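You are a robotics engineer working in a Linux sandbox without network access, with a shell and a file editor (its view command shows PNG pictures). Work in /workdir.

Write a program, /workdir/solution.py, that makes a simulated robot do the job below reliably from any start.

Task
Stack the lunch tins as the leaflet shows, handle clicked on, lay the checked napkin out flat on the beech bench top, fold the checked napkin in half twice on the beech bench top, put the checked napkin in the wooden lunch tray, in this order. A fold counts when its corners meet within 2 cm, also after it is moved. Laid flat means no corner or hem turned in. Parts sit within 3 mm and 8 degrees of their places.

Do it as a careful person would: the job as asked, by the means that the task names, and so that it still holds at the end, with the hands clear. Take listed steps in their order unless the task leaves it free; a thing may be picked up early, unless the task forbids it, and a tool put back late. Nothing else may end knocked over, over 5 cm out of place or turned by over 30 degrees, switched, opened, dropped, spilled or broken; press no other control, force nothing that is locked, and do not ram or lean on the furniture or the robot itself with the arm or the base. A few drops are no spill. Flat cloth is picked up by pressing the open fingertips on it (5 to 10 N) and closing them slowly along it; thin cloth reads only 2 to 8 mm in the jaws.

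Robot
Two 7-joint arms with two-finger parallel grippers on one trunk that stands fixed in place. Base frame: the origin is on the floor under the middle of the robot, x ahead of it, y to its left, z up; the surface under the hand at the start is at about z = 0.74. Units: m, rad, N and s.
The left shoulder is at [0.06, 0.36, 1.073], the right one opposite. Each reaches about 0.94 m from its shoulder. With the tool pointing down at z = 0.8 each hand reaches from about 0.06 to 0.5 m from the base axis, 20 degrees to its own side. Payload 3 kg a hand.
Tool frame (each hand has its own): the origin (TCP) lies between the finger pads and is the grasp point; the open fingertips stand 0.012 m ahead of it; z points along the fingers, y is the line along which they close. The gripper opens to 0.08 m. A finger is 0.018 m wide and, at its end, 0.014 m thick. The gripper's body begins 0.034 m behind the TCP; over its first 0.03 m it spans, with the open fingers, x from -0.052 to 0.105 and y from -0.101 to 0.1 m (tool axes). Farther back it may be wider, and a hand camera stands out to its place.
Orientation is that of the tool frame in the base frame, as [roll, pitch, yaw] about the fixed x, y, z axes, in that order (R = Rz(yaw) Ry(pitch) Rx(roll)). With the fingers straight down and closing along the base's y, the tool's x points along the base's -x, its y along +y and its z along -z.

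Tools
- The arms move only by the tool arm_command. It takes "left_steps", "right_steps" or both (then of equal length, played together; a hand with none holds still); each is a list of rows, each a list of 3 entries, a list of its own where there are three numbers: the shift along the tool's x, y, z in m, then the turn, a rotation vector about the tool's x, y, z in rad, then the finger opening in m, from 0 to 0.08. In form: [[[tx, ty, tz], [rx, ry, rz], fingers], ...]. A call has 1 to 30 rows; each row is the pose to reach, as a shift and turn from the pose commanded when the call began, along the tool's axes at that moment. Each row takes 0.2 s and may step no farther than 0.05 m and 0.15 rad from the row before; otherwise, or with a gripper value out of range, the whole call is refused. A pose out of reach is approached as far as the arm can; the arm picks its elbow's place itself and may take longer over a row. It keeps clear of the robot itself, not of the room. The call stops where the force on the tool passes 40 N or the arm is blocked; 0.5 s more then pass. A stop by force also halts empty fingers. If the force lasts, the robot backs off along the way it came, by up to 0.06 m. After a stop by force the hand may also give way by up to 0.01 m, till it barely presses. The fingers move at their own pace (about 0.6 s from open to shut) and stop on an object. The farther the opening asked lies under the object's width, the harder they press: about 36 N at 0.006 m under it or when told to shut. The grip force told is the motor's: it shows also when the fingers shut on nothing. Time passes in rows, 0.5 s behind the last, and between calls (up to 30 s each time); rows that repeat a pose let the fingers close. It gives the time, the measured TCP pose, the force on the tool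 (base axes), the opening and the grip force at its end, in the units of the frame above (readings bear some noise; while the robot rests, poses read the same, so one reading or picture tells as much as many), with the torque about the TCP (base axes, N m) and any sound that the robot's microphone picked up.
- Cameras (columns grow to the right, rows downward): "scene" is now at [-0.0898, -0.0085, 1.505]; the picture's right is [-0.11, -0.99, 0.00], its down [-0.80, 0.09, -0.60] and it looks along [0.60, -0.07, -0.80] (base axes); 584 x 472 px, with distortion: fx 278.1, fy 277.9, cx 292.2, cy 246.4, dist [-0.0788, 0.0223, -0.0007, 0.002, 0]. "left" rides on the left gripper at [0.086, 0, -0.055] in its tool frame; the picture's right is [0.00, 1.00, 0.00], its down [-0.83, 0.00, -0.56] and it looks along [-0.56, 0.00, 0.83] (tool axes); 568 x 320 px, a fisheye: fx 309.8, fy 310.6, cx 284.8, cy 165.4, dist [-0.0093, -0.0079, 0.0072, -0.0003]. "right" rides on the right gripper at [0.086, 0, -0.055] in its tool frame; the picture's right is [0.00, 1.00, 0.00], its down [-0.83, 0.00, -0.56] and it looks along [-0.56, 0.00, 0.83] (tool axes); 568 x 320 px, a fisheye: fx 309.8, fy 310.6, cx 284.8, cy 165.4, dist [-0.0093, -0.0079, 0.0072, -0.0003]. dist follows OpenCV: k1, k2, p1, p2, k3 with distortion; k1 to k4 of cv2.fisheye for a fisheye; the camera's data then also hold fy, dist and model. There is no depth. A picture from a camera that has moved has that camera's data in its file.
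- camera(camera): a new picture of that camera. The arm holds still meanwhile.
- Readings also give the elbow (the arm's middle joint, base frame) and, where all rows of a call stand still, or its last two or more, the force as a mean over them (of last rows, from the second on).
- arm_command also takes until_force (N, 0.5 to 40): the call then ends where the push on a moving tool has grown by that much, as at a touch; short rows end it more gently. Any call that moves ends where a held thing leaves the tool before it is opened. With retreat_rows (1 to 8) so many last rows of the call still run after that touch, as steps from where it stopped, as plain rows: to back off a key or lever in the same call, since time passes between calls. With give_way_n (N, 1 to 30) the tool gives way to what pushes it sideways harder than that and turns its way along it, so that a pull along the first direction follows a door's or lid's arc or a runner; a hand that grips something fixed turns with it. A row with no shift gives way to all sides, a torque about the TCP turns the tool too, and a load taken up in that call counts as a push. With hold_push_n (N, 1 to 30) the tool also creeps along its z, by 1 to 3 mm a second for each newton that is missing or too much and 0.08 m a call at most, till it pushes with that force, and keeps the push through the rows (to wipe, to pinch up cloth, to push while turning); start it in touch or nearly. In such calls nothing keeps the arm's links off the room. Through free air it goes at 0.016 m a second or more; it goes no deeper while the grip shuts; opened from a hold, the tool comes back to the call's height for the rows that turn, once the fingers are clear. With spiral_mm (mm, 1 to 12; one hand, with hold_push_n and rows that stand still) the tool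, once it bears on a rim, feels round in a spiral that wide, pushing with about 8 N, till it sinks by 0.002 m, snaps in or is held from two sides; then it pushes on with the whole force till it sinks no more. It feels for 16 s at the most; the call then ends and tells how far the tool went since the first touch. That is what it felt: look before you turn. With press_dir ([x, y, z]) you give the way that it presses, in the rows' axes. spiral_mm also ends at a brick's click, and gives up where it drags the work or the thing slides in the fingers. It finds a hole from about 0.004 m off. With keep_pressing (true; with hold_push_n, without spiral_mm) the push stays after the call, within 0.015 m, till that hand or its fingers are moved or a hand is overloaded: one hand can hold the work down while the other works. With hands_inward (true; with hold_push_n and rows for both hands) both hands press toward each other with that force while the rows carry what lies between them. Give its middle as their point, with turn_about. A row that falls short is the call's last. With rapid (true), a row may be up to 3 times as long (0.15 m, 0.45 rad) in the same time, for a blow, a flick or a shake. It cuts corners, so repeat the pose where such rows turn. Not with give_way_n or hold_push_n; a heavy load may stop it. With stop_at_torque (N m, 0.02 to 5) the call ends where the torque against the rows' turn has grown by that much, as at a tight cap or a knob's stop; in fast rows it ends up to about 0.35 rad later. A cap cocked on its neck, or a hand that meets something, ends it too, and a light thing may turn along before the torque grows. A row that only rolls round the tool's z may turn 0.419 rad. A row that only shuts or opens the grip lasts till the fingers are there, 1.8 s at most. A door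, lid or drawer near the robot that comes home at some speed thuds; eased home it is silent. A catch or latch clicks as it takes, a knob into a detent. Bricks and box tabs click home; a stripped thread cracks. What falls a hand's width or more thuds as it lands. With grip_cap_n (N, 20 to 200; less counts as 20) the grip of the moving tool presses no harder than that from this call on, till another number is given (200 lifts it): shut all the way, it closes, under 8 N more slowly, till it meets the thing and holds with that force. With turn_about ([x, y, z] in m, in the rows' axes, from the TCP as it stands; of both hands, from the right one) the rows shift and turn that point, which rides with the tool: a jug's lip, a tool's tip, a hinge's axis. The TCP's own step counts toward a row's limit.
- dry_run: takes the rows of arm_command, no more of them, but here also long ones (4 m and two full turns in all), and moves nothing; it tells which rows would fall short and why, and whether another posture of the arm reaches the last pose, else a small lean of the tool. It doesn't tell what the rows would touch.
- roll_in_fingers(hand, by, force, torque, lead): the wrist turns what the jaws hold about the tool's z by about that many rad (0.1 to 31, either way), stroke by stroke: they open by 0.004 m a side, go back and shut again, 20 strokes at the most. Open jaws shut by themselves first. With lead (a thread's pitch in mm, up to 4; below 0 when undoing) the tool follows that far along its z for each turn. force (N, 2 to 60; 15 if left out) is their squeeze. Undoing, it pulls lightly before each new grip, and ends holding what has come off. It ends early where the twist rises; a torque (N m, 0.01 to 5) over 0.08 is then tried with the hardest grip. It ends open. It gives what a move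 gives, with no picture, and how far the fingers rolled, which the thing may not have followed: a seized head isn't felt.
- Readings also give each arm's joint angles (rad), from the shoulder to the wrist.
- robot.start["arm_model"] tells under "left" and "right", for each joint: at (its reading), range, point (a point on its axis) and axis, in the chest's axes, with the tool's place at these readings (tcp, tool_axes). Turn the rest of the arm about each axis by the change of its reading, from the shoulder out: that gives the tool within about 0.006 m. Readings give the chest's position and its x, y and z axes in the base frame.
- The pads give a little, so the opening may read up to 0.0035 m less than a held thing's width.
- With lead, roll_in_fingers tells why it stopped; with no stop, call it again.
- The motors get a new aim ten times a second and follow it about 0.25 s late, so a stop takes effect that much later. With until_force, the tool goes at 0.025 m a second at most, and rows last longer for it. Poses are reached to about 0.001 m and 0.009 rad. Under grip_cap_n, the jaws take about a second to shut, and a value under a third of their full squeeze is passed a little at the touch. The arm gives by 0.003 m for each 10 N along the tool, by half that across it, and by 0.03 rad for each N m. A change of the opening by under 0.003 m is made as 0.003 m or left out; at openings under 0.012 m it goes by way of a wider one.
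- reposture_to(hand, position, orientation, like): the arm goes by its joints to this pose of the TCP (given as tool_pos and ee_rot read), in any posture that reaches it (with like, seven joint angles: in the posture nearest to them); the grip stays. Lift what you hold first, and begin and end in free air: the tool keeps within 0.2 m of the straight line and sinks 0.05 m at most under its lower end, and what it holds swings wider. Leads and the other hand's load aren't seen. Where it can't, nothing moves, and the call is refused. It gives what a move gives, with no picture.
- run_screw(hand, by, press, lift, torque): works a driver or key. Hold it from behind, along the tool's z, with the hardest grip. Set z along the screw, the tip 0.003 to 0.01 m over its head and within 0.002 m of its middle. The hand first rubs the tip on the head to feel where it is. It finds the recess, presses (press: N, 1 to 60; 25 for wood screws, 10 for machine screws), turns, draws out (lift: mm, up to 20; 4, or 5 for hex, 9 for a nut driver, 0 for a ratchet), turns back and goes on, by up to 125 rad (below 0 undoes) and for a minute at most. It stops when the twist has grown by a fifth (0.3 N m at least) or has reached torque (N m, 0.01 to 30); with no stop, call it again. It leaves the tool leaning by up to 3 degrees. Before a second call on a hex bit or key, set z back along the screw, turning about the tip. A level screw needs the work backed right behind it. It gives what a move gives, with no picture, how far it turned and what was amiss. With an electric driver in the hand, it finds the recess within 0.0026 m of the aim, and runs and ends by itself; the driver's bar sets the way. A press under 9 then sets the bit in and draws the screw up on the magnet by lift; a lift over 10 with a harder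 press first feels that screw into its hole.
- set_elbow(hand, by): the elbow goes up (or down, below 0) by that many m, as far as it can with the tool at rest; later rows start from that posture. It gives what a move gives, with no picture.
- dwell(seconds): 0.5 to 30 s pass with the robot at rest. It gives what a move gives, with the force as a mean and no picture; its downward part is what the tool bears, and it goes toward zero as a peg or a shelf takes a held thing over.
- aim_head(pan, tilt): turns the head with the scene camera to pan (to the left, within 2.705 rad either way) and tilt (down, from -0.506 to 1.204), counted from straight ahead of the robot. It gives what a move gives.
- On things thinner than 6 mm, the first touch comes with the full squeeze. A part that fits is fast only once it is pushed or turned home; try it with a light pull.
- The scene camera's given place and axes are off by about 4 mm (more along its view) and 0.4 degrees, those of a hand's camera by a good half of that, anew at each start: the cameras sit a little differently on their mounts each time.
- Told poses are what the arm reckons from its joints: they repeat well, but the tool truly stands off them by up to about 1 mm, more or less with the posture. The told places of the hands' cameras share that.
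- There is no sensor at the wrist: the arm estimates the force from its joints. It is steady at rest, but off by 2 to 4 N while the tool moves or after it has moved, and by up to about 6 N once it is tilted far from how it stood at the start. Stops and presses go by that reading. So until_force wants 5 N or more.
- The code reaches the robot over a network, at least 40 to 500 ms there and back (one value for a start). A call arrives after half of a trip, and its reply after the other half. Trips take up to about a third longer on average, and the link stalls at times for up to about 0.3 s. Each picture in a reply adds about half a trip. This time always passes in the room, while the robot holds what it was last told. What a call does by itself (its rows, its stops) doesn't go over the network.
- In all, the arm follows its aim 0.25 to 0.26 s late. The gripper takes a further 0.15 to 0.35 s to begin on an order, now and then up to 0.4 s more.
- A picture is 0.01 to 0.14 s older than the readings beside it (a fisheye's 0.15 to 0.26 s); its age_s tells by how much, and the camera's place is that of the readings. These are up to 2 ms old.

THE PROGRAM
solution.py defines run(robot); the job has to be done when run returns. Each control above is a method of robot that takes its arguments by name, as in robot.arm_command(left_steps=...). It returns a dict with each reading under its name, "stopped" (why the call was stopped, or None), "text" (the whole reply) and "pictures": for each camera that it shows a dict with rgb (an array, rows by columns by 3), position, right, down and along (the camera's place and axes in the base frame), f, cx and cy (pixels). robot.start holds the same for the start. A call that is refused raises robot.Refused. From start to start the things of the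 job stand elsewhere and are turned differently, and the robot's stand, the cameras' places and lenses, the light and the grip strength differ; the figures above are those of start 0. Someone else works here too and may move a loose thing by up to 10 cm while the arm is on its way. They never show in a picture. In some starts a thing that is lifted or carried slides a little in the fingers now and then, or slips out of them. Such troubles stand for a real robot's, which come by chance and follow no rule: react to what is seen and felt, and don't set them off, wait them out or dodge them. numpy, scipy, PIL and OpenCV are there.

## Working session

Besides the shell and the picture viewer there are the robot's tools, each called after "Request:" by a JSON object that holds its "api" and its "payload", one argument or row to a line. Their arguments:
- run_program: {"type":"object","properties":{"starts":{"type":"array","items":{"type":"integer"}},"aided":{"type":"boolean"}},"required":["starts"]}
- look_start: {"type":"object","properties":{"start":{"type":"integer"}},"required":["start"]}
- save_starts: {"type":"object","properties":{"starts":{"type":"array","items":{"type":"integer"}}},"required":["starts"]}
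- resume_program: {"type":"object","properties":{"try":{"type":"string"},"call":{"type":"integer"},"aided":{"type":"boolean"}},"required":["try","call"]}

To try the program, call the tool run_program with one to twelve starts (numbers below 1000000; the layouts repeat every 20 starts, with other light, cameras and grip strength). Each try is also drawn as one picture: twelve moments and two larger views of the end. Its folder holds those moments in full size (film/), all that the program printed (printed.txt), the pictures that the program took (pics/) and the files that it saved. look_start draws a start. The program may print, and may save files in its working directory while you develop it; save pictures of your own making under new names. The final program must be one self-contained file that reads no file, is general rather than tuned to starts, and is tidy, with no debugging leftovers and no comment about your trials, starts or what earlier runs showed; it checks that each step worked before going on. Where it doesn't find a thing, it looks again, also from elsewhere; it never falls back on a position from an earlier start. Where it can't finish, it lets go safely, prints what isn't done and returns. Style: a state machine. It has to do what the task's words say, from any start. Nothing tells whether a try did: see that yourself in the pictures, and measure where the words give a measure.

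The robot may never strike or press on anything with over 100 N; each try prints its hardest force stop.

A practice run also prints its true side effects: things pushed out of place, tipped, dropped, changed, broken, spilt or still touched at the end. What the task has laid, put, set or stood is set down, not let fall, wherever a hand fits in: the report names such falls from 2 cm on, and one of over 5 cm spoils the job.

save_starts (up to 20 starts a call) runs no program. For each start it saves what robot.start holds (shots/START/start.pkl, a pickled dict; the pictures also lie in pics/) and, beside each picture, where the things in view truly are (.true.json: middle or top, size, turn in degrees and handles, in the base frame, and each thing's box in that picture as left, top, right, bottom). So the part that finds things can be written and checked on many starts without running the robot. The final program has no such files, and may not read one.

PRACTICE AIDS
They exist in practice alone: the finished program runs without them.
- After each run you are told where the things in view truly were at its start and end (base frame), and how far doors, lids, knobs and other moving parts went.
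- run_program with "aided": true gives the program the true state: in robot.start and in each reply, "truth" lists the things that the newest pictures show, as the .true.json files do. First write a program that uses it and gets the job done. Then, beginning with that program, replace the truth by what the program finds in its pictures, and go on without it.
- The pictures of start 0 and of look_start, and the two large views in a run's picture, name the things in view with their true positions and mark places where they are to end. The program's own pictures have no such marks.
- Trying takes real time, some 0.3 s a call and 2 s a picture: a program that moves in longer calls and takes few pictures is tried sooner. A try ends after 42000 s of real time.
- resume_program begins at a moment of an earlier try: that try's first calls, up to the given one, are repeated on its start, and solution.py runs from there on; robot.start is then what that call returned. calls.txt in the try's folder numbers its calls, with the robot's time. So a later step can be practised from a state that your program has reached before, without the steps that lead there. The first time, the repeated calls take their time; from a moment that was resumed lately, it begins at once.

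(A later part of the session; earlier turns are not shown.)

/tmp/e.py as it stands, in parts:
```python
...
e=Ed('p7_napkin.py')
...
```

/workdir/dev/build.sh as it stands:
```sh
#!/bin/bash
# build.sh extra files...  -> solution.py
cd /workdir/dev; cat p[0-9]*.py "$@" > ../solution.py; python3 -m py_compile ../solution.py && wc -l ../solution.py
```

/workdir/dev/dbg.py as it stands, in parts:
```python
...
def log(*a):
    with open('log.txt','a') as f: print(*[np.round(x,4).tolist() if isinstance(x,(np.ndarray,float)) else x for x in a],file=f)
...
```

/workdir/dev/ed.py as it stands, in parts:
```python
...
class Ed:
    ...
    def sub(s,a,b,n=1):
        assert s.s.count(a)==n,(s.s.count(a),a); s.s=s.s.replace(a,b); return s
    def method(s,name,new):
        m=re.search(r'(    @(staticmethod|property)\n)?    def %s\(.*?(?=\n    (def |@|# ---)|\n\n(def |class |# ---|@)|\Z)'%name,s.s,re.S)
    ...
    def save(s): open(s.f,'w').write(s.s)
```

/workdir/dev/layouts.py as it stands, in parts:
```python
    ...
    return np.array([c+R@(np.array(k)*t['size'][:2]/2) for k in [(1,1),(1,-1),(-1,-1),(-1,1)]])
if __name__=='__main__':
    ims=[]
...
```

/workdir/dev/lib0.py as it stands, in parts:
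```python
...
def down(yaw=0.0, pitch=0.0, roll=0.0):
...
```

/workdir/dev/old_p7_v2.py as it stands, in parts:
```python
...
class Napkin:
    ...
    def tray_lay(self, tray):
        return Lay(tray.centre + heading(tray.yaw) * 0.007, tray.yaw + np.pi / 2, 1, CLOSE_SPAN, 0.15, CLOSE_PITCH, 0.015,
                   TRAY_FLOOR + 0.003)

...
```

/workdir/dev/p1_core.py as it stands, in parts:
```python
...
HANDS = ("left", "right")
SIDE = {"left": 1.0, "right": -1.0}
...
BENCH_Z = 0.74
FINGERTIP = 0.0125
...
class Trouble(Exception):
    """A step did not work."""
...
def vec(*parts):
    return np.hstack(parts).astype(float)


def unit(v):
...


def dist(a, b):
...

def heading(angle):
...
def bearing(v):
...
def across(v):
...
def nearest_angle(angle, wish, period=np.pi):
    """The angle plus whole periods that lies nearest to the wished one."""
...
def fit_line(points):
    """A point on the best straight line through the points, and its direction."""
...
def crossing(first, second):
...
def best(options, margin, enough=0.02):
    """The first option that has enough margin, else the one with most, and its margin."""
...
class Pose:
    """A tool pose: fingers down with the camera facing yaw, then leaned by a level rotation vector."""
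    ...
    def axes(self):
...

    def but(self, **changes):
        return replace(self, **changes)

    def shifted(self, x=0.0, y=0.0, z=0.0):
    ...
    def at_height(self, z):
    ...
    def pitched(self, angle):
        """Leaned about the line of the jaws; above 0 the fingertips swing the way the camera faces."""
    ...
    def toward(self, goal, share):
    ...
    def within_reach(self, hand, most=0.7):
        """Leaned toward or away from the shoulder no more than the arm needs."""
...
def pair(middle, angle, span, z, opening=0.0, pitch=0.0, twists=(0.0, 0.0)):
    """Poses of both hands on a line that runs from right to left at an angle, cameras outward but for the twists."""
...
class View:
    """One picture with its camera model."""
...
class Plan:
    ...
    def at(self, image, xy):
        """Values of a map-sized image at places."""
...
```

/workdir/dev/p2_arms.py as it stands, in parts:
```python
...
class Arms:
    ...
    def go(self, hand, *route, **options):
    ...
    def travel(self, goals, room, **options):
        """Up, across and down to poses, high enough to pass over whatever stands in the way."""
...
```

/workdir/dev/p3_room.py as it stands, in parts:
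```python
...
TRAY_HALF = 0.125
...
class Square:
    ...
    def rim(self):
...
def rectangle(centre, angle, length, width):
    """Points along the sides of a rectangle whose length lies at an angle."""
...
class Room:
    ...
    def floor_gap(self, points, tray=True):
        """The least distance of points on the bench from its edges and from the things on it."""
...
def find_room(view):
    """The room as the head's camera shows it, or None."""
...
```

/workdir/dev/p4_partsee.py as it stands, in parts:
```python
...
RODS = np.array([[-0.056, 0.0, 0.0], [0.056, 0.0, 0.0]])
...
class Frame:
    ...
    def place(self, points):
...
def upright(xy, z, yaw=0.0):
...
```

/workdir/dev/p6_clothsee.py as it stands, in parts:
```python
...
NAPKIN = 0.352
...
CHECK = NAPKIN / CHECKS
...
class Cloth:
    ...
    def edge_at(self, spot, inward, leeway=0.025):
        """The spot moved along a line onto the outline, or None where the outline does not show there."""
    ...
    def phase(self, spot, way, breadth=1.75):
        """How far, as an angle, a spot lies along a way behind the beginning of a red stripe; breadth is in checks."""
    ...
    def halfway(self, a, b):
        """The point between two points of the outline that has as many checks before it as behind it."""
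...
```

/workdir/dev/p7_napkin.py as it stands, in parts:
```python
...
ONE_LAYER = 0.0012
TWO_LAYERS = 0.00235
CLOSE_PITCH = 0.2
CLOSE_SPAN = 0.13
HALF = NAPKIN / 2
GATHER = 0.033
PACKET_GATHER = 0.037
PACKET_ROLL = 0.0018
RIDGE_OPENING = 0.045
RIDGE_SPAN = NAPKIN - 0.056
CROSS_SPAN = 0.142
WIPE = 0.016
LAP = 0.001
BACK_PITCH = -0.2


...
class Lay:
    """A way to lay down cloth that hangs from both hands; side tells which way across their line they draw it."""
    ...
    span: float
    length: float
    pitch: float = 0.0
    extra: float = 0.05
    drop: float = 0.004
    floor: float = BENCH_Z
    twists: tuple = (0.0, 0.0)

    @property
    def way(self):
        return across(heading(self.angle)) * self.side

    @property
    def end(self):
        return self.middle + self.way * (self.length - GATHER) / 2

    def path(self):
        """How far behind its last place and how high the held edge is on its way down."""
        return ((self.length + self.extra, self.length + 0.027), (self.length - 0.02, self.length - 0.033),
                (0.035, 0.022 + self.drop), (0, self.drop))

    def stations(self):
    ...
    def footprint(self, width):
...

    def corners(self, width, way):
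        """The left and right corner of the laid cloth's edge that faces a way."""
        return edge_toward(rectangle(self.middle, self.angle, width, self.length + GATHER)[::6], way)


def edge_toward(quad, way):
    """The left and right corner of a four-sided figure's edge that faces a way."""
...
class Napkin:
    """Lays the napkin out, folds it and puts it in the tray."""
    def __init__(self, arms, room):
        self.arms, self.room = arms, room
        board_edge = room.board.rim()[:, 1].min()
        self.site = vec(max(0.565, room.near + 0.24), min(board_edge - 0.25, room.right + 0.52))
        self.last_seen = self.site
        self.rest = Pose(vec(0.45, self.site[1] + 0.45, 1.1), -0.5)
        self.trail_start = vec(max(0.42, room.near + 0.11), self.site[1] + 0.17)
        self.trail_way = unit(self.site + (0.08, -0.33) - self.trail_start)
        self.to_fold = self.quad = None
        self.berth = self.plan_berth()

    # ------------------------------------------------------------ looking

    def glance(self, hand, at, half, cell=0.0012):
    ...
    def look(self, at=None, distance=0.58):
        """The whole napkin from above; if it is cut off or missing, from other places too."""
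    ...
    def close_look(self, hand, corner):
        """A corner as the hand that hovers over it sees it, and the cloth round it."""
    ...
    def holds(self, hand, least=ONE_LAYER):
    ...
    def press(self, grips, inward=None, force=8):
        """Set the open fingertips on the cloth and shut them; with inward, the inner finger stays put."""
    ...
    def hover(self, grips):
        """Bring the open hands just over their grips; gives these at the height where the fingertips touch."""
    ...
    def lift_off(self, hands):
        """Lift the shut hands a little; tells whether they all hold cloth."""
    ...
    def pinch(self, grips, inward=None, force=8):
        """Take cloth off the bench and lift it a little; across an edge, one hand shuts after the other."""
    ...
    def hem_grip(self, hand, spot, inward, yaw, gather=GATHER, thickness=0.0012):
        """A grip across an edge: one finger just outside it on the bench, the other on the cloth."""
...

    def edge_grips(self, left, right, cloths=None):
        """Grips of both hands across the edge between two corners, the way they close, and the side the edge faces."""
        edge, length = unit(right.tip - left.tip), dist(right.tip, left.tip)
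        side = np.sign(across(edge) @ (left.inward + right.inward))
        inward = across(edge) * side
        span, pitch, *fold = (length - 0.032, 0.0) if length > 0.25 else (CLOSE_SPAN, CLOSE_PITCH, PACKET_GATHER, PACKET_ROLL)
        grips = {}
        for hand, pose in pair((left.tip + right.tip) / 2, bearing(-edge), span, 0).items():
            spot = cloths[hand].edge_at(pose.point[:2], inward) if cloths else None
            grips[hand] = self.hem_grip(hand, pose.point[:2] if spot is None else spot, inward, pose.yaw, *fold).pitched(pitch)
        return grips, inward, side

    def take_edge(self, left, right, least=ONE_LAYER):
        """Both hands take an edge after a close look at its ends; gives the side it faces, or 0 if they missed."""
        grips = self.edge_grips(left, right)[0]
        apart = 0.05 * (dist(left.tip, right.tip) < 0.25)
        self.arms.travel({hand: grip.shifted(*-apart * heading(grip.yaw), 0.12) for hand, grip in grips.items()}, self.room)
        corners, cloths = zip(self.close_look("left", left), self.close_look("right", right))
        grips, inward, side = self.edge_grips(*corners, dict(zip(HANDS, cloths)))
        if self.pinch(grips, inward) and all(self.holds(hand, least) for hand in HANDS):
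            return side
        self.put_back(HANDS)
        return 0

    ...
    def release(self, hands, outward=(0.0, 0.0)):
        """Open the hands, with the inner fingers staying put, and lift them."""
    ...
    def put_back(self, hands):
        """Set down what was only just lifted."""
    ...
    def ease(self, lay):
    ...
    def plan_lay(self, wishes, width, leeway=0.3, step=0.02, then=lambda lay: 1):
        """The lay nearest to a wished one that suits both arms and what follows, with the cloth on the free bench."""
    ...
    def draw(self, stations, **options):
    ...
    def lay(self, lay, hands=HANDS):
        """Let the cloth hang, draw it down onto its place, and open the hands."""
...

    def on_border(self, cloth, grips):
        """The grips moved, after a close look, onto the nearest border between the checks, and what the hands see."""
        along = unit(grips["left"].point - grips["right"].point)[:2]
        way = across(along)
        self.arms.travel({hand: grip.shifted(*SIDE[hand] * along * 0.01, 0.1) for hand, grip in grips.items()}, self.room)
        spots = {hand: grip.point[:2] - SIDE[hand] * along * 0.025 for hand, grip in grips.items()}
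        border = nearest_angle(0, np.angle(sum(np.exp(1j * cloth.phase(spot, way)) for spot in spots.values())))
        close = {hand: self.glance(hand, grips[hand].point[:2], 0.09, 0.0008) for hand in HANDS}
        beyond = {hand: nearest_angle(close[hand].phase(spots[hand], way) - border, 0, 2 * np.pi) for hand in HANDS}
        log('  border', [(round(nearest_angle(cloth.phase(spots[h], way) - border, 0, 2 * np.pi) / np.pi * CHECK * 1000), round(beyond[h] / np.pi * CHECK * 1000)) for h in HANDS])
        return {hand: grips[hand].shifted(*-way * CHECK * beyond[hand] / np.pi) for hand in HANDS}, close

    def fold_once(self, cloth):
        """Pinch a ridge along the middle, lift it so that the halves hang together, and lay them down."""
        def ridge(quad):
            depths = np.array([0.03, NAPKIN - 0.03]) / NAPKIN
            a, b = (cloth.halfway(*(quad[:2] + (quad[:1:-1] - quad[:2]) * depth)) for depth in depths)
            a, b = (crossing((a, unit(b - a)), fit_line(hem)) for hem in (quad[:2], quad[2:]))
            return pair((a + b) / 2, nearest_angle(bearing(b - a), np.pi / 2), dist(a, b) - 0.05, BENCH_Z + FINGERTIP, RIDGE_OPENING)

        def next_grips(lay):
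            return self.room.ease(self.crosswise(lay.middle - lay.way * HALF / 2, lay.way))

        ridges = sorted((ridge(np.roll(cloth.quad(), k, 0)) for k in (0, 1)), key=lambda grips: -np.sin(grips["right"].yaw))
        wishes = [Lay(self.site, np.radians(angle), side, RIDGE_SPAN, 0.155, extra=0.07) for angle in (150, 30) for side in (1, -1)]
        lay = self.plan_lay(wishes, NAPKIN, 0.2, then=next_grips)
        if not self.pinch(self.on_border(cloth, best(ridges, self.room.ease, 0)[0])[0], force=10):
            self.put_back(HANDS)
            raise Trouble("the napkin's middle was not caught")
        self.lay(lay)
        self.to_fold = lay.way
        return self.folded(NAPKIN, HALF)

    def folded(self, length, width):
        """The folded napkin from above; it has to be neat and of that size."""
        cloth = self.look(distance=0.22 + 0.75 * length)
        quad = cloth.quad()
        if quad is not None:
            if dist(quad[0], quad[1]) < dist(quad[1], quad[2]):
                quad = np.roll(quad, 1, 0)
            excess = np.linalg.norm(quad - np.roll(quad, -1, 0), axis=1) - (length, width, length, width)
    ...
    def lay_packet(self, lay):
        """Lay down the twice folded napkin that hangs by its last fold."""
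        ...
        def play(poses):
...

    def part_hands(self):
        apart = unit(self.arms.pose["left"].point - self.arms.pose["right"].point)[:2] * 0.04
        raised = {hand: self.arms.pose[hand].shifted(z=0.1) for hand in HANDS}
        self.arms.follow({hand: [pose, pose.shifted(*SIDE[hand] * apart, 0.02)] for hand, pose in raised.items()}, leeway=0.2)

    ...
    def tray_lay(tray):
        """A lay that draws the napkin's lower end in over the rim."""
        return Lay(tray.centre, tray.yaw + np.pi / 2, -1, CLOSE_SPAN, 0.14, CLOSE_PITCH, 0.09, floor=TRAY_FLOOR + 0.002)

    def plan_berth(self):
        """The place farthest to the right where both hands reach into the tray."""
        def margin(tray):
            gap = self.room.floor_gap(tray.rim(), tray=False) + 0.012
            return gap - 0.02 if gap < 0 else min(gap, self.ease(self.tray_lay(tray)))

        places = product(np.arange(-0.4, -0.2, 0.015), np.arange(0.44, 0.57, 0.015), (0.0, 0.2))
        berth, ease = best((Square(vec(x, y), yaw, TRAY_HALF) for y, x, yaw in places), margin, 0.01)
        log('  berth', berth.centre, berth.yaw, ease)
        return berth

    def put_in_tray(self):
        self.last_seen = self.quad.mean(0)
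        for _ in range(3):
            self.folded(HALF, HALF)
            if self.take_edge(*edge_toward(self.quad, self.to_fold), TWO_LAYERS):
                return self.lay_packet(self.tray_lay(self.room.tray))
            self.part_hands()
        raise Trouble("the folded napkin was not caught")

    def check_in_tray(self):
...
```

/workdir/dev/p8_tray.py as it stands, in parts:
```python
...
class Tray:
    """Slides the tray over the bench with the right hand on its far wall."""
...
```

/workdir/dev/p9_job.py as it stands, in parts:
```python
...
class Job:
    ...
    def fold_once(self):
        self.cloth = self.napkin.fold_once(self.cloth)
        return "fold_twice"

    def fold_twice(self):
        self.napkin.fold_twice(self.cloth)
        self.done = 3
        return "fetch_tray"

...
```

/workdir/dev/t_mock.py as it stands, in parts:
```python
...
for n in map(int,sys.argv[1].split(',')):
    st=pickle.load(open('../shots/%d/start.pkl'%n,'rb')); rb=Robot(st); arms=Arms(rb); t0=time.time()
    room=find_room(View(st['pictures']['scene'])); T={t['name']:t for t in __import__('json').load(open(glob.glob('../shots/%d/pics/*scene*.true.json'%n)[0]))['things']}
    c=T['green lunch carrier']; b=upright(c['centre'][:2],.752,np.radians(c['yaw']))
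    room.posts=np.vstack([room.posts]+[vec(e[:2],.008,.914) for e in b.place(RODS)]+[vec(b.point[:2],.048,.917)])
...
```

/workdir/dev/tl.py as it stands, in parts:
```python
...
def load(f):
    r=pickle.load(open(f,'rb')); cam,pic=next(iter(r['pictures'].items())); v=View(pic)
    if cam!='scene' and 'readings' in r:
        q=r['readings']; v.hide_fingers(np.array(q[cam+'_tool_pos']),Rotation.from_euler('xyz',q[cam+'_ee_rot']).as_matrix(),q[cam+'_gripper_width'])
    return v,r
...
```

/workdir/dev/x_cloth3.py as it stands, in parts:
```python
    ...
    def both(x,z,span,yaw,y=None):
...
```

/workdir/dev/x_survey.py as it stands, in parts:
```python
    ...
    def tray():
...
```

View /workdir/dev/a.png

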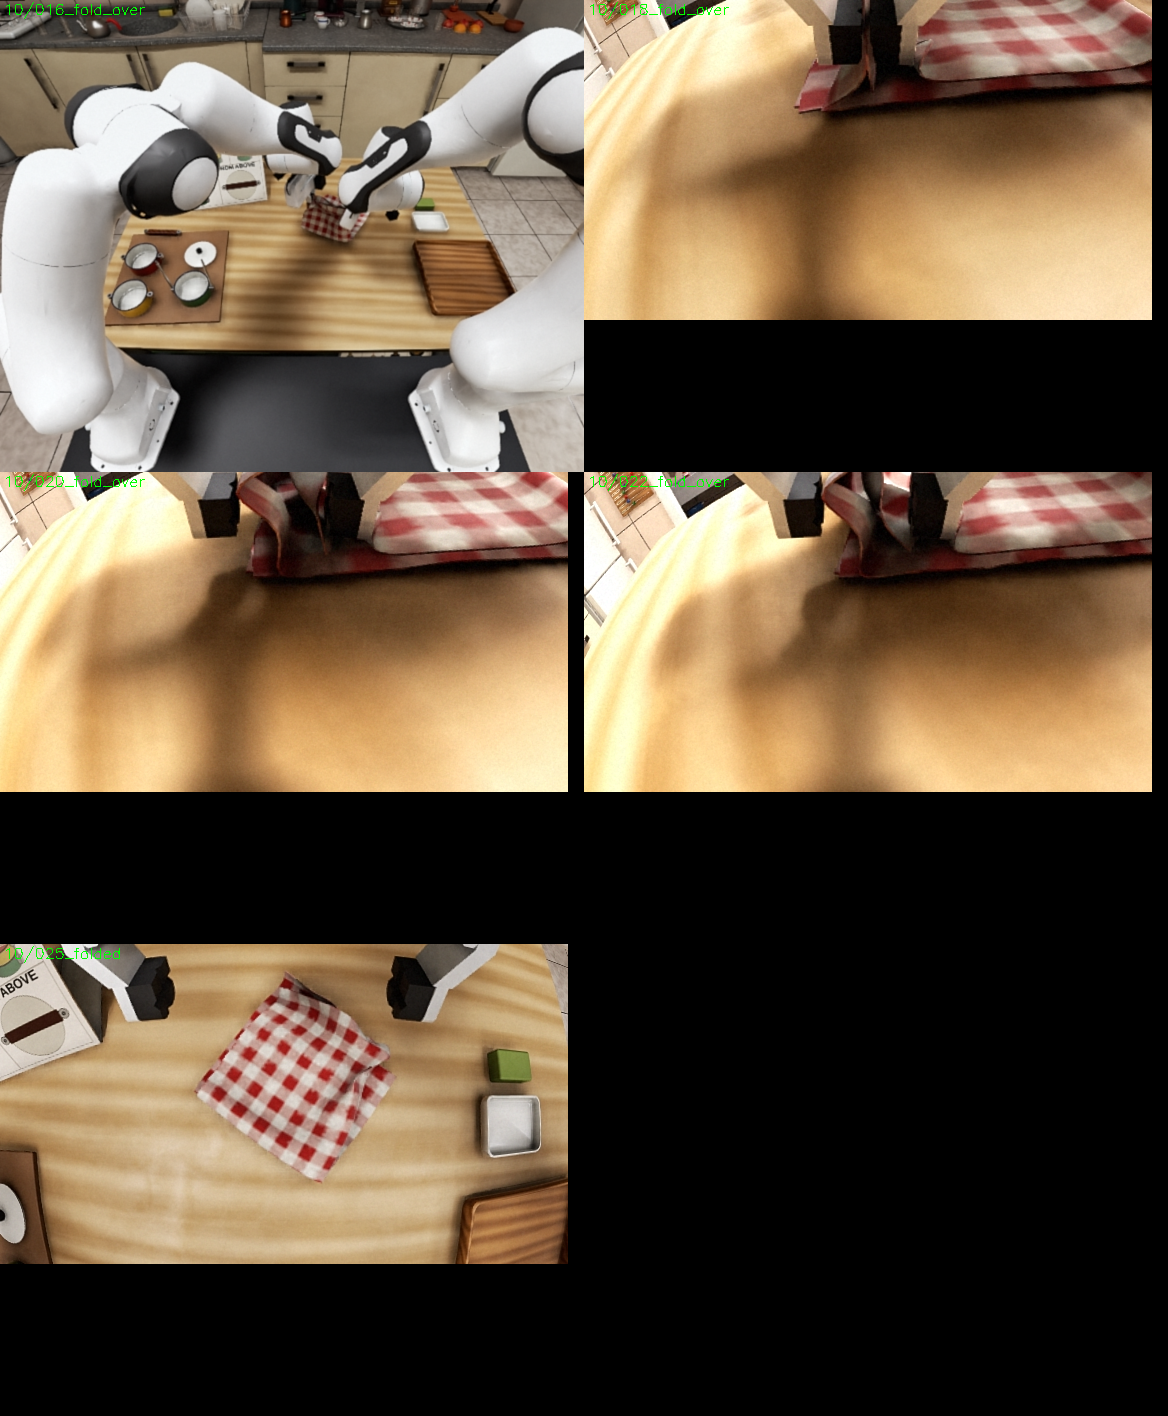

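```bash
cd /workdir/dev
cat tl.py; cat > t_geo.py <<'E'
from tl import *
import tl,json,time
tl.log=lambda *a:0
def room_of(n):
    st=pickle.load(open('../shots/%d/start.pkl'%n,'rb'))
    room=find_room(View(st['pictures']['scene'])); T={t['name']:t for t in json.load(open(glob.glob('../shots/%d/pics/*scene*.true.json'%n)[0]))['things']}
    c=T['green lunch carrier']; b=upright(c['centre'][:2],.752,np.radians(c['yaw']))
    room.posts=np.vstack([room.posts]+[vec(e[:2],.008,.914) for e in b.place(RODS)]+[vec(b.point[:2],.048,.917)])
    room.tray=Tray(None,room).parking
    return room
def grips(mid,way,pitch=0.2,span=0.135): return pair(mid,nearest_angle(bearing(across(way)),np.pi/2),span,BENCH_Z+FINGERTIP+0.002,0.044,pitch)
if __name__=='__main__':
  for n in map(int,sys.argv[1].split(',')):
    room=room_of(n); k=Napkin(None,room)
    berths={}
    for side in (-1,1):
        def margin(tray):
            gap = room.floor_gap(tray.rim(), tray=False) + 0.012
            return gap - 0.02 if gap < 0 else min(gap, k.ease(replace(k.tray_lay(tray),side=side)))
        places = product(np.arange(-0.46, -0.2, 0.015), np.arange(0.36, 0.57, 0.015), (0.0, 0.2))
        berths[side]=best((Square(vec(x, y), yaw, TRAY_HALF) for y, x, yaw in places), margin, 0.01)
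    print(n,'site',k.site.round(2),'near %.2f'%room.near,{s:(b.centre.round(3).tolist(),b.yaw,round(e,3)) for s,(b,e) in berths.items()})
    res={}
    for ang,side,d in product((20,30,40,140,150,160),(1,-1),(1,-1)):
        way=heading(np.radians(ang)); way=way*np.sign(way[0])*d; berth=berths[d][0]; later=replace(room,tray=berth)
        out=[]
        for x,y in product(np.arange(-4,5)*0.025,np.arange(-4,6)*0.025):
            m=k.site+(x,y); lay=Lay(m,np.radians(ang),side,RIDGE_SPAN,0.155,extra=0.07)
            ms=[room.floor_gap(lay.footprint(NAPKIN))]
            if ms[0]<-0.02: continue
            ms+=[berth.gap(rectangle(m+way*HALF/2,lay.angle,HALF,HALF)).min()-0.005]
            if ms[-1]<-0.02: continue
            ms+=[room.ease(grips(m-way*0.165,way)),room.ease(grips(m+way*0.165,way)),later.ease(grips(m+way*0.015,way))]
            if min(ms)<-0.02: continue
            ms+=[k.ease(lay)]
            out.append((min(ms),m,ms))
        if out: res[ang,side,d]=max(out,key=lambda o:o[0])
    for key in sorted(res,key=lambda q:-res[q][0])[:4]: print('    ',key,res[key][1].round(3),np.int32(np.array(res[key][2])*1000))
E
./build.sh; for a in 0,2,4 6,8,10 13,16,18 1,12,15; do python t_geo.py $a > /tmp/geo_$a.txt & done; wait; cat /tmp/geo_*.txt; nproc
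```

```text
import sys,pickle,glob,os
src=''.join(open('/workdir/dev/'+f).read() for f in sorted(os.listdir('/workdir/dev')) if f.startswith('p') and f[1].isdigit())
def log(*a): print(np.round(a[-1],2),end=' ')
exec(compile(src,'parts','exec'))
def load(f):
    r=pickle.load(open(f,'rb')); cam,pic=next(iter(r['pictures'].items())); v=View(pic)
    if cam!='scene' and 'readings' in r:
        q=r['readings']; v.hide_fingers(np.array(q[cam+'_tool_pos']),Rotation.from_euler('xyz',q[cam+'_ee_rot']).as_matrix(),q[cam+'_gripper_width'])
    return v,r
def truth(r,key):
    return next((t for t in r.get('truth',[]) if key in t['name']),None)
def canvas(P,sc=1):
    im=P.rgb[::-1,::-1,::-1].astype(np.uint8).copy(); im[~P.seen[::-1,::-1]]//=3
    im=cv2.resize(im,None,fx=sc,fy=sc); n=P.rgb.shape[0]
    return im,lambda xy:np.int32(np.round((n-1-(np.asarray(xy)[...,:2]-P.origin)[...,::-1]/P.cell+0.5)*sc-0.5))
def sheet(ims,cols,out='/workdir/dev/a.png'):
    H=max(i.shape[0] for i in ims); W=max(i.shape[1] for i in ims)
    ims=[cv2.copyMakeBorder(i,0,H-i.shape[0],0,W-i.shape[1],0) for i in ims]
    while len(ims)%cols: ims.append(ims[0]*0)
    cv2.imwrite(out,np.vstack([np.hstack(ims[i:i+cols]) for i in range(0,len(ims),cols)]))
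def draw_cloth(f,half=0.25,cell=0.0015,sc=1):
    v,r=load(f); t=truth(r,'napkin'); c=t['centre'] if t else v.place+v.axes[2]*(0.74-v.place[2])/v.axes[2][2]
    P=Plan(v,c,half,0.742,cell); C=Cloth(P); im,px=canvas(P,sc)
    if len(C.outline): cv2.polylines(im,[px(C.outline)],True,(255,0,0))
    for p,q in C.hems(): cv2.line(im,px(p.tip+p.inward*.02),px(q.tip+q.inward*.02),(0,255,255),2)
    for k in C.corners:
        cv2.line(im,px(k.tip),px(k.tip+k.inward*0.03),(0,160,0),2); cv2.putText(im,'%d/%.0f'%(k.match*100,k.grade*100),px(k.tip-k.inward*0.015)-[20,0],0,.4,(0,0,0))
    fl=C.flatness()
    t=truth(r,'napkin')
    if t:
        for q in t['own_corners']: cv2.circle(im,px(q),3,(255,0,255),-1 if q[2]<0.746 else 1)
    cv2.putText(im,f.split('start')[-1][:-4]+' %.2f f%.2f g%.0f T%.2f'%(C.area/NAPKIN**2,fl[0],fl[1]*1000,t['lies_open'] if t else 0),(3,12),0,.45,(0,255,0))
    return im
def crop(f,key='napkin',half=90,size=334):
    v,r=load(f); t=truth(r,key); cx,cy=np.int32(v.project(t['centre'])) if t else (292,200)
    im=cv2.copyMakeBorder(v.rgb[...,::-1],half,half,half,half,0)[cy:cy+2*half,cx:cx+2*half]
    im=cv2.resize(im,(size,size),interpolation=cv2.INTER_CUBIC); cv2.putText(im,f.split('start')[-1][:-4],(3,12),0,.45,(0,255,0)); return im
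def overlay(v,items,box=None,sc=3):
    im=cv2.resize(v.rgb[...,::-1],None,fx=sc,fy=sc,interpolation=cv2.INTER_CUBIC); allp=[]
    for shape,fr in items:
        pts,ways=fr.place(shape[:,:3]),shape[:,3:6]@fr.axes.T
        sides=np.cross(ways,pts-v.place); sides/=np.linalg.norm(sides,axis=1,keepdims=True); st=(sides@fr.axes[:,2:])**2; sides*=np.sqrt(shape[:,6:7]**2*(1-st)+shape[:,7:]**2*st)/2
        for e in (pts+sides,pts-sides):
            for p in (v.project(e)+0.5)*sc-0.5: cv2.circle(im,np.int32(p*16),16,(0,255,0),-1,cv2.LINE_AA,4); allp.append(p)
    lo=np.int32(np.clip(np.min(allp,0)-15,0,None)); hi=np.int32(np.max(allp,0)+15)
    return np.ascontiguousarray(im[lo[1]:hi[1],lo[0]:hi[0]][::-1,::-1])
def true_frame(r,key,z=None):
    t=truth(r,key); return upright(t['centre'][:2],t['foot_top_z'][1] if z is None else z,np.radians(t['yaw']))
def diff(a,b):
    return np.round((a.point-b.point)*1000,1).tolist(),np.round(np.degrees(Rotation.from_matrix(a.axes@b.axes.T).as_rotvec()),1).tolist()
STAND=(0.02,0.02,0.003,1e-5,1e-5,0.2); HELD=(0.005,0.005,0.005,0.05,0.05,0.05)
2007 ../solution.py
0 site [ 0.56 -0.15] near 0.24 {-1: ([0.45, -0.385], 0.0, np.float64(0.011)), 1: ([0.405, -0.43], 0.0, np.float64(0.011))}
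     (30, -1, 1) [ 0.515 -0.098] [ 44 128  32  43  42  26]
     (30, 1, 1) [ 0.54  -0.073] [ 74 159  49  20  22  22]
     (30, 1, -1) [ 0.54  -0.073] [74 17 20 49 24 22]
     (40, -1, 1) [ 0.515 -0.123] [ 38 116  17  24  35  22]
2 site [ 0.58 -0.2 ] near 0.34 {-1: ([0.465, -0.355], 0.0, np.float64(0.012)), 1: ([0.495, -0.415], 0.2, np.float64(0.012))}
     (30, 1, 1) [ 0.555 -0.125] [15 61 37  6 19  1]
     (40, 1, 1) [ 0.555 -0.15 ] [19 48  8 -1 25  2]
     (40, -1, 1) [ 0.58  -0.125] [-1 82 15 -2 24  9]
     (20, 1, 1) [ 0.53 -0.15] [-7 35 14  4  8 -7]
4 site [ 0.56 -0.2 ] near 0.28 {-1: ([0.465, -0.355], 0.0, np.float64(0.014)), 1: ([0.48, -0.43], 0.2, np.float64(0.011))}
     (30, 1, 1) [ 0.515 -0.15 ] [31 54 24 16  8 12]
     (30, -1, 1) [ 0.54 -0.15] [ 7 51 32 21 14  7]
     (40, 1, 1) [ 0.54 -0.15] [52 62  8  3 20 14]
     (40, -1, 1) [ 0.54  -0.175] [15 39  0 19 25 13]
1 site [ 0.56 -0.1 ] near 0.28 {-1: ([0.45, -0.385], 0.0, 0.015), 1: ([0.435, -0.385], 0.0, np.float64(0.013))}
     (30, -1, 1) [ 0.54  -0.079] [ 25 102  29  51  48  31]
     (20, -1, 1) [ 0.54  -0.079] [38 93 39 44 33 22]
     (20, -1, -1) [ 0.54  -0.054] [21 58 27 48 21 28]
     (30, 1, 1) [ 0.565 -0.079] [ 49 110  29  29  48  21]
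12 site [ 0.57 -0.15] near 0.33 {-1: ([0.465, -0.385], 0.0, np.float64(0.017)), 1: ([0.48, -0.43], 0.2, np.float64(0.011))}
     (30, 1, 1) [ 0.547 -0.102] [ 15 100  42  25  51  16]
     (40, 1, 1) [ 0.547 -0.127] [19 86 15 17 26 15]
     (30, 1, -1) [ 0.572 -0.077] [40 13 12 46 35 16]
     (160, 1, 1) [ 0.547 -0.052] [ 12 113  20  16  34  20]
15 site [ 0.56 -0.05] near 0.23 {-1: ([0.495, -0.235], 0.2, np.float64(0.011)), 1: ([0.405, -0.43], 0.0, np.float64(0.011))}
     (160, 1, 1) [ 0.49  -0.023] [ 64 158  41  60  85  34]
     (30, 1, 1) [0.49  0.002] [ 62 225  45  46  49  30]
     (150, 1, 1) [ 0.465 -0.023] [ 37 120  36  29  73  40]
     (30, -1, 1) [ 0.49  -0.023] [ 27 200  29  46  65  48]
13 site [ 0.56 -0.17] near 0.23 {-1: ([0.45, -0.385], 0.0, np.float64(0.011)), 1: ([0.405, -0.43], 0.0, np.float64(0.011))}
     (40, -1, 1) [ 0.49  -0.118] [ 17 115  20  33  37  16]
     (40, 1, 1) [ 0.49  -0.093] [ 62 140  27  27  41  15]
     (160, 1, 1) [ 0.515 -0.093] [ 41 101  11  23  27  11]
     (30, 1, 1) [ 0.49  -0.093] [ 58 130  11  10  55  11]
16 site [ 0.57 -0.21] near 0.33 {-1: ([0.465, -0.37], 0.0, np.float64(0.012)), 1: ([0.48, -0.43], 0.2, np.float64(0.011))}
     (40, -1, 1) [ 0.568 -0.158] [ 0 68  6  1 25  1]
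     (30, 1, 1) [ 0.543 -0.133] [15 69 36 -1 11  6]
     (20, 1, 1) [ 0.543 -0.133] [17 62 28 30  4 -5]
     (20, -1, 1) [ 0.543 -0.133] [-6 62 28 30  4 -2]
18 site [ 0.56 -0.26] near 0.24 {-1: ([0.45, -0.385], 0.0, 0.015), 1: ([0.42, -0.415], 0.0, np.float64(0.015))}
     (30, 1, 1) [ 0.515 -0.156] [28 54 23 37  4 12]
     (40, 1, 1) [ 0.54  -0.156] [19 79  6  1 15 10]
     (20, 1, 1) [ 0.515 -0.156] [50 46  0 15 11  0]
     (30, -1, 1) [ 0.49  -0.206] [ 4  2  0 32  0  3]
6 site [ 0.56 -0.06] near 0.28 {-1: ([0.465, -0.355], 0.0, np.float64(0.014)), 1: ([0.48, -0.43], 0.2, np.float64(0.011))}
     (150, 1, 1) [ 0.515 -0.039] [31 86 29 29 71 28]
     (150, 1, -1) [ 0.515 -0.039] [ 31 109  29  29  30  28]
     (20, -1, 1) [ 0.54  -0.039] [ 34 156  43  61  74  26]
     (20, 1, 1) [0.515 0.011] [ 33 208  56  63  32  25]
8 site [ 0.57 -0.21] near 0.33 {-1: ([0.465, -0.37], 0.0, np.float64(0.016)), 1: ([0.48, -0.43], 0.2, np.float64(0.011))}
     (20, 1, -1) [ 0.547 -0.087] [17 10 19 43  8 19]
     (20, 1, 1) [ 0.547 -0.112] [17 82 37 34 15  5]
     (30, 1, 1) [ 0.547 -0.112] [15 90 40  3 21 15]
     (40, 1, 1) [ 0.547 -0.162] [19 54  5  9 25  1]
10 site [ 0.56 -0.12] near 0.21 {-1: ([0.45, -0.295], 0.2, np.float64(0.011)), 1: ([0.42, -0.415], 0.0, np.float64(0.011))}
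     (40, -1, 1) [ 0.49 -0.07] [ 35 147  33  33  45  24]
     (40, 1, 1) [ 0.515 -0.07 ] [ 66 149  31  28  43  22]
     (30, 1, 1) [ 0.49  -0.045] [ 80 163  26  22  40  21]
     (30, -1, 1) [ 0.49  -0.045] [ 18 163  26  22  40  29]
2
```

```bash
cd /workdir/dev; cat ed.py; cat > /tmp/e1.py <<'E'
import sys; sys.path.insert(0,'/workdir/dev')
from ed import Ed
e=Ed('/workdir/dev/p7_napkin.py')
e.sub('''CLOSE_SPAN = 0.13
''','''CLOSE_SPAN = 0.132
''')
e.sub('''PACKET_ROLL = 0.0018
''','''STACK_ROLL = 0.0017
''')
e.sub('''CROSS_SPAN = 0.142
WIPE = 0.016
LAP = 0.001
BACK_PITCH = -0.2
''','''ARCH = (0.03, 0.035), (0.25, 0.1), (0.5, 0.12), (0.77, 0.085), (0.95, 0.035)
''')
e.sub('''
    def corners(self, width, way):
        """The left and right corner of the laid cloth's edge that faces a way."""
        return edge_toward(rectangle(self.middle, self.angle, width, self.length + GATHER)[::6], way)
''','')
e.method('edge_grips','''    def edge_grips(self, left, right, cloths=None, gather=GATHER):
        """Grips of both hands across the edge between two corners, the way they close, and the side the edge faces."""
        edge, length = unit(right.tip - left.tip), dist(right.tip, left.tip)
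        side = np.sign(across(edge) @ (left.inward + right.inward))
        inward = across(edge) * side
        span, pitch, *stack = (length - 0.032, 0.0) if length > 0.25 else (CLOSE_SPAN, CLOSE_PITCH, STACK_ROLL)
        grips = {}
        for hand, pose in pair((left.tip + right.tip) / 2, bearing(-edge), span, 0).items():
            spot = cloths[hand].edge_at(pose.point[:2], inward) if cloths else None
            grips[hand] = self.hem_grip(hand, pose.point[:2] if spot is None else spot, inward, pose.yaw, gather, *stack).pitched(pitch)
        return grips, inward, side

    def view_edge(self, left, right):
        """The ends of an edge after a close look by both hands, and what each hand sees."""
        apart = 0.05 * (dist(left.tip, right.tip) < 0.25)
        grips = self.edge_grips(left, right)[0]
        self.arms.travel({hand: grip.shifted(*-apart * heading(grip.yaw), 0.12) for hand, grip in grips.items()}, self.room)
        corners, cloths = zip(self.close_look("left", left), self.close_look("right", right))
        return corners, dict(zip(HANDS, cloths))
''')
e.method('take_edge','''    def take_edge(self, left, right, least=ONE_LAYER, gather=GATHER):
        """Both hands take an edge; gives the side it faces, or 0 if they missed."""
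        corners, cloths = self.view_edge(left, right)
        grips, inward, side = self.edge_grips(*corners, cloths, gather)
        if self.pinch(grips, inward) and all(self.holds(hand, least) for hand in HANDS):
            return side
        self.put_back(HANDS)
        return 0
''')
s=e.s if hasattr(e,'s') else None
e.save()
t=open('/workdir/dev/p7_napkin.py').read()
a=t.index('    def on_border(self'); b=t.index('    def part_hands(self')
t=t[:a]+'''    def on_border(self, cloth, grips):
        """The grips moved, after a close look, onto the nearest border between the checks."""
        along = unit(grips["left"].point - grips["right"].point)[:2]
        way = across(along)
        self.arms.travel({hand: grip.shifted(*SIDE[hand] * along * 0.01, 0.1) for hand, grip in grips.items()}, self.room)
        spots = {hand: grip.point[:2] - SIDE[hand] * along * 0.025 for hand, grip in grips.items()}
        border = nearest_angle(0, np.angle(sum(np.exp(1j * cloth.phase(spot, way)) for spot in spots.values())))
        close = {hand: self.glance(hand, grips[hand].point[:2], 0.09, 0.0008) for hand in HANDS}
        beyond = {hand: nearest_angle(close[hand].phase(spots[hand], way) - border, 0, 2 * np.pi) for hand in HANDS}
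        log('  border', [(round(nearest_angle(cloth.phase(spots[h], way) - border, 0, 2 * np.pi) / np.pi * CHECK * 1000), round(beyond[h] / np.pi * CHECK * 1000)) for h in HANDS])
        return {hand: grips[hand].shifted(*-way * CHECK * beyond[hand] / np.pi) for hand in HANDS}

    def plan_strip(self):
        """Where to lay the once folded napkin, so that both hands reach its ends and, beside the tray, its middle."""
        def later(lay):
            way = heading(lay.angle)
            hands = [pair(lay.middle + way * along, lay.angle + np.pi / 2, CLOSE_SPAN, BENCH_Z + FINGERTIP, 0.044, CLOSE_PITCH)
                     for along in (0.011 - HALF, 0.011, HALF - 0.01)]
            beside = self.berth.gap(rectangle(lay.middle + way * HALF / 2, lay.angle, HALF + 0.04, HALF)).min()
            return min(beside, *map(self.room.ease, hands))

        wishes = [Lay(self.site + (-0.03, 0.06), np.radians(30), side, RIDGE_SPAN, 0.155, extra=0.07) for side in (1, -1)]
        return self.plan_lay(wishes, NAPKIN, 0.18, 0.015, later)

    def fold_once(self, cloth):
        """Pinch a ridge along the middle, lift it so that the halves hang together, and lay them down."""
        def ridge(quad):
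            depths = np.array([0.03, NAPKIN - 0.03]) / NAPKIN
            a, b = (cloth.halfway(*(quad[:2] + (quad[:1:-1] - quad[:2]) * depth)) for depth in depths)
            a, b = (crossing((a, unit(b - a)), fit_line(hem)) for hem in (quad[:2], quad[2:]))
            return pair((a + b) / 2, nearest_angle(bearing(b - a), np.pi / 2), dist(a, b) - 0.05, BENCH_Z + FINGERTIP, RIDGE_OPENING)

        ridges = sorted((ridge(np.roll(cloth.quad(), k, 0)) for k in (0, 1)), key=lambda grips: -np.sin(grips["right"].yaw))
        if not self.pinch(self.on_border(cloth, best(ridges, self.room.ease, 0)[0]), force=10):
            self.put_back(HANDS)
            raise Trouble("the napkin's middle was not caught")
        self.lay(self.strip)
        self.to_fold = self.strip.way
        self.folded(NAPKIN, HALF)

    def folded(self, length, width):
        """Look at the folded napkin from above; it has to be neat and of that size."""
        cloth = self.look(distance=0.22 + 0.75 * length)
        quad = cloth.quad()
        if quad is not None:
            if dist(quad[0], quad[1]) < dist(quad[1], quad[2]):
                quad = np.roll(quad, 1, 0)
            excess = np.linalg.norm(quad - np.roll(quad, -1, 0), axis=1) - (length, width, length, width)
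            log('folded', np.int32(excess * 1000), cloth.area / (length * width))
            if abs(excess).max() < 0.022 and abs(cloth.area / (length * width) - 1) < 0.09:
                self.quad = quad
                return
        raise Trouble("the fold is not neat")

    def span(self):
        return dist(*(self.arms.pose[hand].point for hand in HANDS))

    def from_hems(self, corners):
        """An end of the once folded napkin, measured from its hems so that a hand's grip lies well inside both."""
        hems, fold = sorted(corners, key=lambda k: k.tip @ self.to_fold)
        moved = replace(fold, tip=hems.tip + unit(fold.tip - hems.tip) * (CLOSE_SPAN + 0.04))
        return [k if k is hems else moved for k in corners]

    def left_behind(self, hand, grip, inward):
        """Whether cloth still lies where a hand has just gathered it up."""
        edge = grip.point[:2] + inward * (grip.opening / 2 - GATHER)
        cloth = self.glance(hand, edge, 0.1, 0.0008)
        depth, aside = np.mgrid[0.004:0.013:0.002, -0.006:0.013:0.003].reshape(2, -1)
        share = cloth.plan.at(cloth.mask, edge + np.outer(depth, inward) + np.outer(aside, heading(grip.yaw))).mean()
        log('  behind', hand, share)
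        return share > 0.4

    def take_end(self, ends):
        """Both hands take an end of the once folded napkin; the one at its hems goes first and upright, to catch both layers."""
        arms = self.arms
        corners, cloths = self.view_edge(*ends)
        grips, inward, _ = self.edge_grips(*self.from_hems(corners), cloths)
        first, second = sorted(HANDS, key=lambda hand: grips[hand].point[:2] @ self.to_fold)
        self.press(self.hover({first: grips[first].pitched(-CLOSE_PITCH)}), inward)
        raised = arms.pose[first].shifted(z=0.012)
        arms.go(first, raised, raised.pitched(CLOSE_PITCH))
        if not self.holds(first) or self.left_behind(first, grips[first], -inward * -1):
            self.release([first], -inward)
            return False
        self.press(self.hover({second: grips[second]}), inward)
        if self.lift_off(HANDS):
            return True
        self.put_back(HANDS)
        return False

    def turn_over(self, ends):
        """Carry the held end in an arch onto the other one, and stroke forward what stands up from the fingers."""
        arms = self.arms
        grips, inward, _ = self.edge_grips(*self.from_hems(ends))
        start, landing = dict(arms.pose), {}
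        for hand, grip in grips.items():
            pose = Pose(grip.point + vec(inward * grip.opening / 2, 0), start[hand].yaw).pitched(CLOSE_PITCH)
            pose = pose.but(opening=0.03).within_reach(hand, 0.3)
            landing[hand] = pose.shifted(z=BENCH_Z + 0.007 - pose.lowest).but(opening=0.0)
        arch = [{hand: start[hand].toward(landing[hand], share).at_height(BENCH_Z + FINGERTIP + up) for hand in HANDS}
                for share, up in ARCH[1:]]
        self.draw(arch[:2])
        self.draw(arch[2:] + [landing], ease=3)
        self.spy()
        stroke = (0, 0), (0.008, 0), (0.016, 0.001), (0.03, 0.003), (0.045, 0.006), (0.06, 0.012)
        arms.play({hand: [pose.but(opening=0.03).shifted(*-inward * on, up) for on, up in stroke] for hand, pose in landing.items()})
        self.spy()
        self.part_hands()

    def spy(self):
        pass

    def fold_twice(self):
        """Lay the near end of the once folded napkin on the far one."""
        for _ in range(3):
            way = unit(self.quad[0] + self.quad[3] - self.quad[1] - self.quad[2])
            way *= np.sign(way[0])
            if self.take_end(edge_toward(self.quad, -way)):
                self.turn_over(edge_toward(self.quad, way))
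                self.to_fold, self.last_seen = -way, self.quad.mean(0) + way * HALF / 2
                return self.folded(HALF, HALF)
            self.part_hands()
            self.folded(NAPKIN, HALF)
        raise Trouble("the napkin's lower layer was not caught")

'''+t[b:]
t=t.replace("grips[first], -inward * -1)","grips[first], inward)")
t=t.replace("ARCH = (0.03, 0.035), (0.25, 0.1)","ARCH = (0.25, 0.1)").replace("ARCH[1:]","ARCH")
t=t.replace('''        self.berth = self.plan_berth()
''','''        self.berth = self.plan_berth()
        self.strip = self.plan_strip()
''')
t=t.replace("tray.yaw + np.pi / 2, -1, CLOSE_SPAN","tray.yaw + np.pi / 2, 1, CLOSE_SPAN")
t=t.replace("product(np.arange(-0.4, -0.2, 0.015), np.arange(0.44, 0.57, 0.015), (0.0, 0.2))","product(np.arange(-0.41, -0.2, 0.015), np.arange(0.405, 0.57, 0.015), (0.0, 0.2))")
t=t.replace('''            if self.take_edge(*edge_toward(self.quad, self.to_fold), TWO_LAYERS):
                return self.lay_packet(self.tray_lay(self.room.tray))
''','''            if self.take_edge(*edge_toward(self.quad, self.to_fold), TWO_LAYERS, PACKET_GATHER):
                self.lay(self.tray_lay(self.room.tray))
                self.part_hands()
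                return self.check_in_tray()
''')
open('/workdir/dev/p7_napkin.py','w').write(t)
e=Ed('/workdir/dev/p1_core.py')
e.sub('''    def but(self, **changes):''','''    @property
    def lowest(self):
        """The height of the fingertips' lowest corner."""
        return self.point[2] - abs(self.axes[2]) @ (0.009, self.opening / 2 + 0.014, FINGERTIP)

    def but(self, **changes):''')
e.save()
e=Ed('/workdir/dev/p9_job.py')
e.sub("self.cloth = self.napkin.fold_once(self.cloth)","self.napkin.fold_once(self.cloth)")
e.sub("self.napkin.fold_twice(self.cloth)","self.napkin.fold_twice()")
e.save()
E
python /tmp/e1.py; grep -n "def lay(" -A32 p7_napkin.py; grep -n "PACKET_ROLL\|lay_packet\|crosswise" p*.py
```

```text
import re
class Ed:
    def __init__(s,f): s.f='/workdir/dev/'+f; s.s=open(s.f).read()
    def sub(s,a,b,n=1):
        assert s.s.count(a)==n,(s.s.count(a),a); s.s=s.s.replace(a,b); return s
    def method(s,name,new):
        m=re.search(r'(    @(staticmethod|property)\n)?    def %s\(.*?(?=\n    (def |@|# ---)|\n\n(def |class |# ---|@)|\Z)'%name,s.s,re.S)
        s.s=s.s[:m.start()]+(new.strip('\n')+'\n' if new else '')+s.s[m.end()+(not new):]; return s
    def func(s,name,new):
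        m=re.search(r'^def %s\(.*?(?=\n\n(def |class |# ---|@)|\Z)'%name,s.s,re.S|re.M)
        s.s=s.s[:m.start()]+new.strip('\n')+'\n'+s.s[m.end():]; return s
    def save(s): open(s.f,'w').write(s.s)
283:    def lay(self, lay, hands=HANDS):
284-        """Let the cloth hang, draw it down onto its place, and open the hands."""
285-        self.hoist(lay)
286-        self.draw(lay.stations()[1:], ease=3)
287-        self.release(hands, lay.way)
288-        self.last_seen = lay.middle
289-
290-    def spread(self, side, span, twist=0.0):
291-        """Lay the napkin out from the two neighbouring corners in the hands."""
292-        angle = np.pi / 2 + np.clip(-0.1 - self.site[1], 0, 0.2)
293-        self.lay(self.plan_lay([Lay(self.site, angle, side, span, NAPKIN - GATHER, extra=0.06, drop=0.014, twists=(0, twist))], NAPKIN))
294-
295-    # ------------------------------------------------------------ laying it flat
296-
297-    def suits(self, hand, grip):
298-        return self.room.ease({hand: grip}) > -0.01 and grip.point[0] > self.room.near + 0.03
299-
300-    def take_first_corner(self, corners):
301-        """The right hand takes one of these corners, or else any part; gives how its yaw differs from the corner's middle line."""
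302-        corners = [k for k in corners if self.suits("right", self.corner_grip("right", k, 0.02, 0.05))]
303-        for corner, upper in product(corners[:2], (False, True)):
304-            self.arms.travel({"right": self.corner_grip("right", corner, 0.0, OPEN).shifted(z=0.15)}, self.room)
305-            corner, close = self.close_look("right", corner)
306-            grips = [(*self.tip_grip("right", corner, side, upper), side * np.pi / 4)
307-                     for side in close.sides(corner) if corner.grade > 0.3]
308-            grips.append((self.corner_grip("right", corner, 0.03, 0.055).pitched(CLOSE_PITCH * upper), None, 0.0))
309-            grip, inward, twist = next((entry for entry in grips if self.suits("right", entry[0])), (None,) * 3)
310-            if grip and self.take_one_layer("right", grip, inward):
311-                return twist
312-        for yaw in (0.0, 0.8, 1.6):
313-            grip = Pose(vec(self.look().middle, BENCH_Z + FINGERTIP), yaw, 0.05).pitched(CLOSE_PITCH)
314-            if self.suits("right", grip) and self.take_one_layer("right", grip, None):
315-                return 0.0
p7_napkin.py:12:PACKET_ROLL = 0.0018
p7_napkin.py:186:        span, pitch, *fold = (length - 0.032, 0.0) if length > 0.25 else (CLOSE_SPAN, CLOSE_PITCH, PACKET_GATHER, PACKET_ROLL)
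p7_napkin.py:462:            return self.room.ease(self.crosswise(lay.middle - lay.way * HALF / 2, lay.way))
p7_napkin.py:489:    def crosswise(hem, to_spine):
p7_napkin.py:508:    def lay_packet(self, lay):
p7_napkin.py:548:        grips, close = self.on_border(cloth, self.crosswise(middle, to_spine))
p7_napkin.py:573:                return self.lay_packet(lay)
p7_napkin.py:605:                return self.lay_packet(self.tray_lay(self.room.tray))Traceback (most recent call last):
  File "/tmp/e1.py", line 3, in <module>
    e=Ed('/workdir/dev/p7_napkin.py')
  File "/workdir/dev/ed.py", line 3, in __init__
    def __init__(s,f): s.f='/workdir/dev/'+f; s.s=open(s.f).read()
                                                  ~~~~^^^^^
FileNotFoundError: [Errno 2] No such file or directory: '/workdir/dev//workdir/dev/p7_napkin.py'
```

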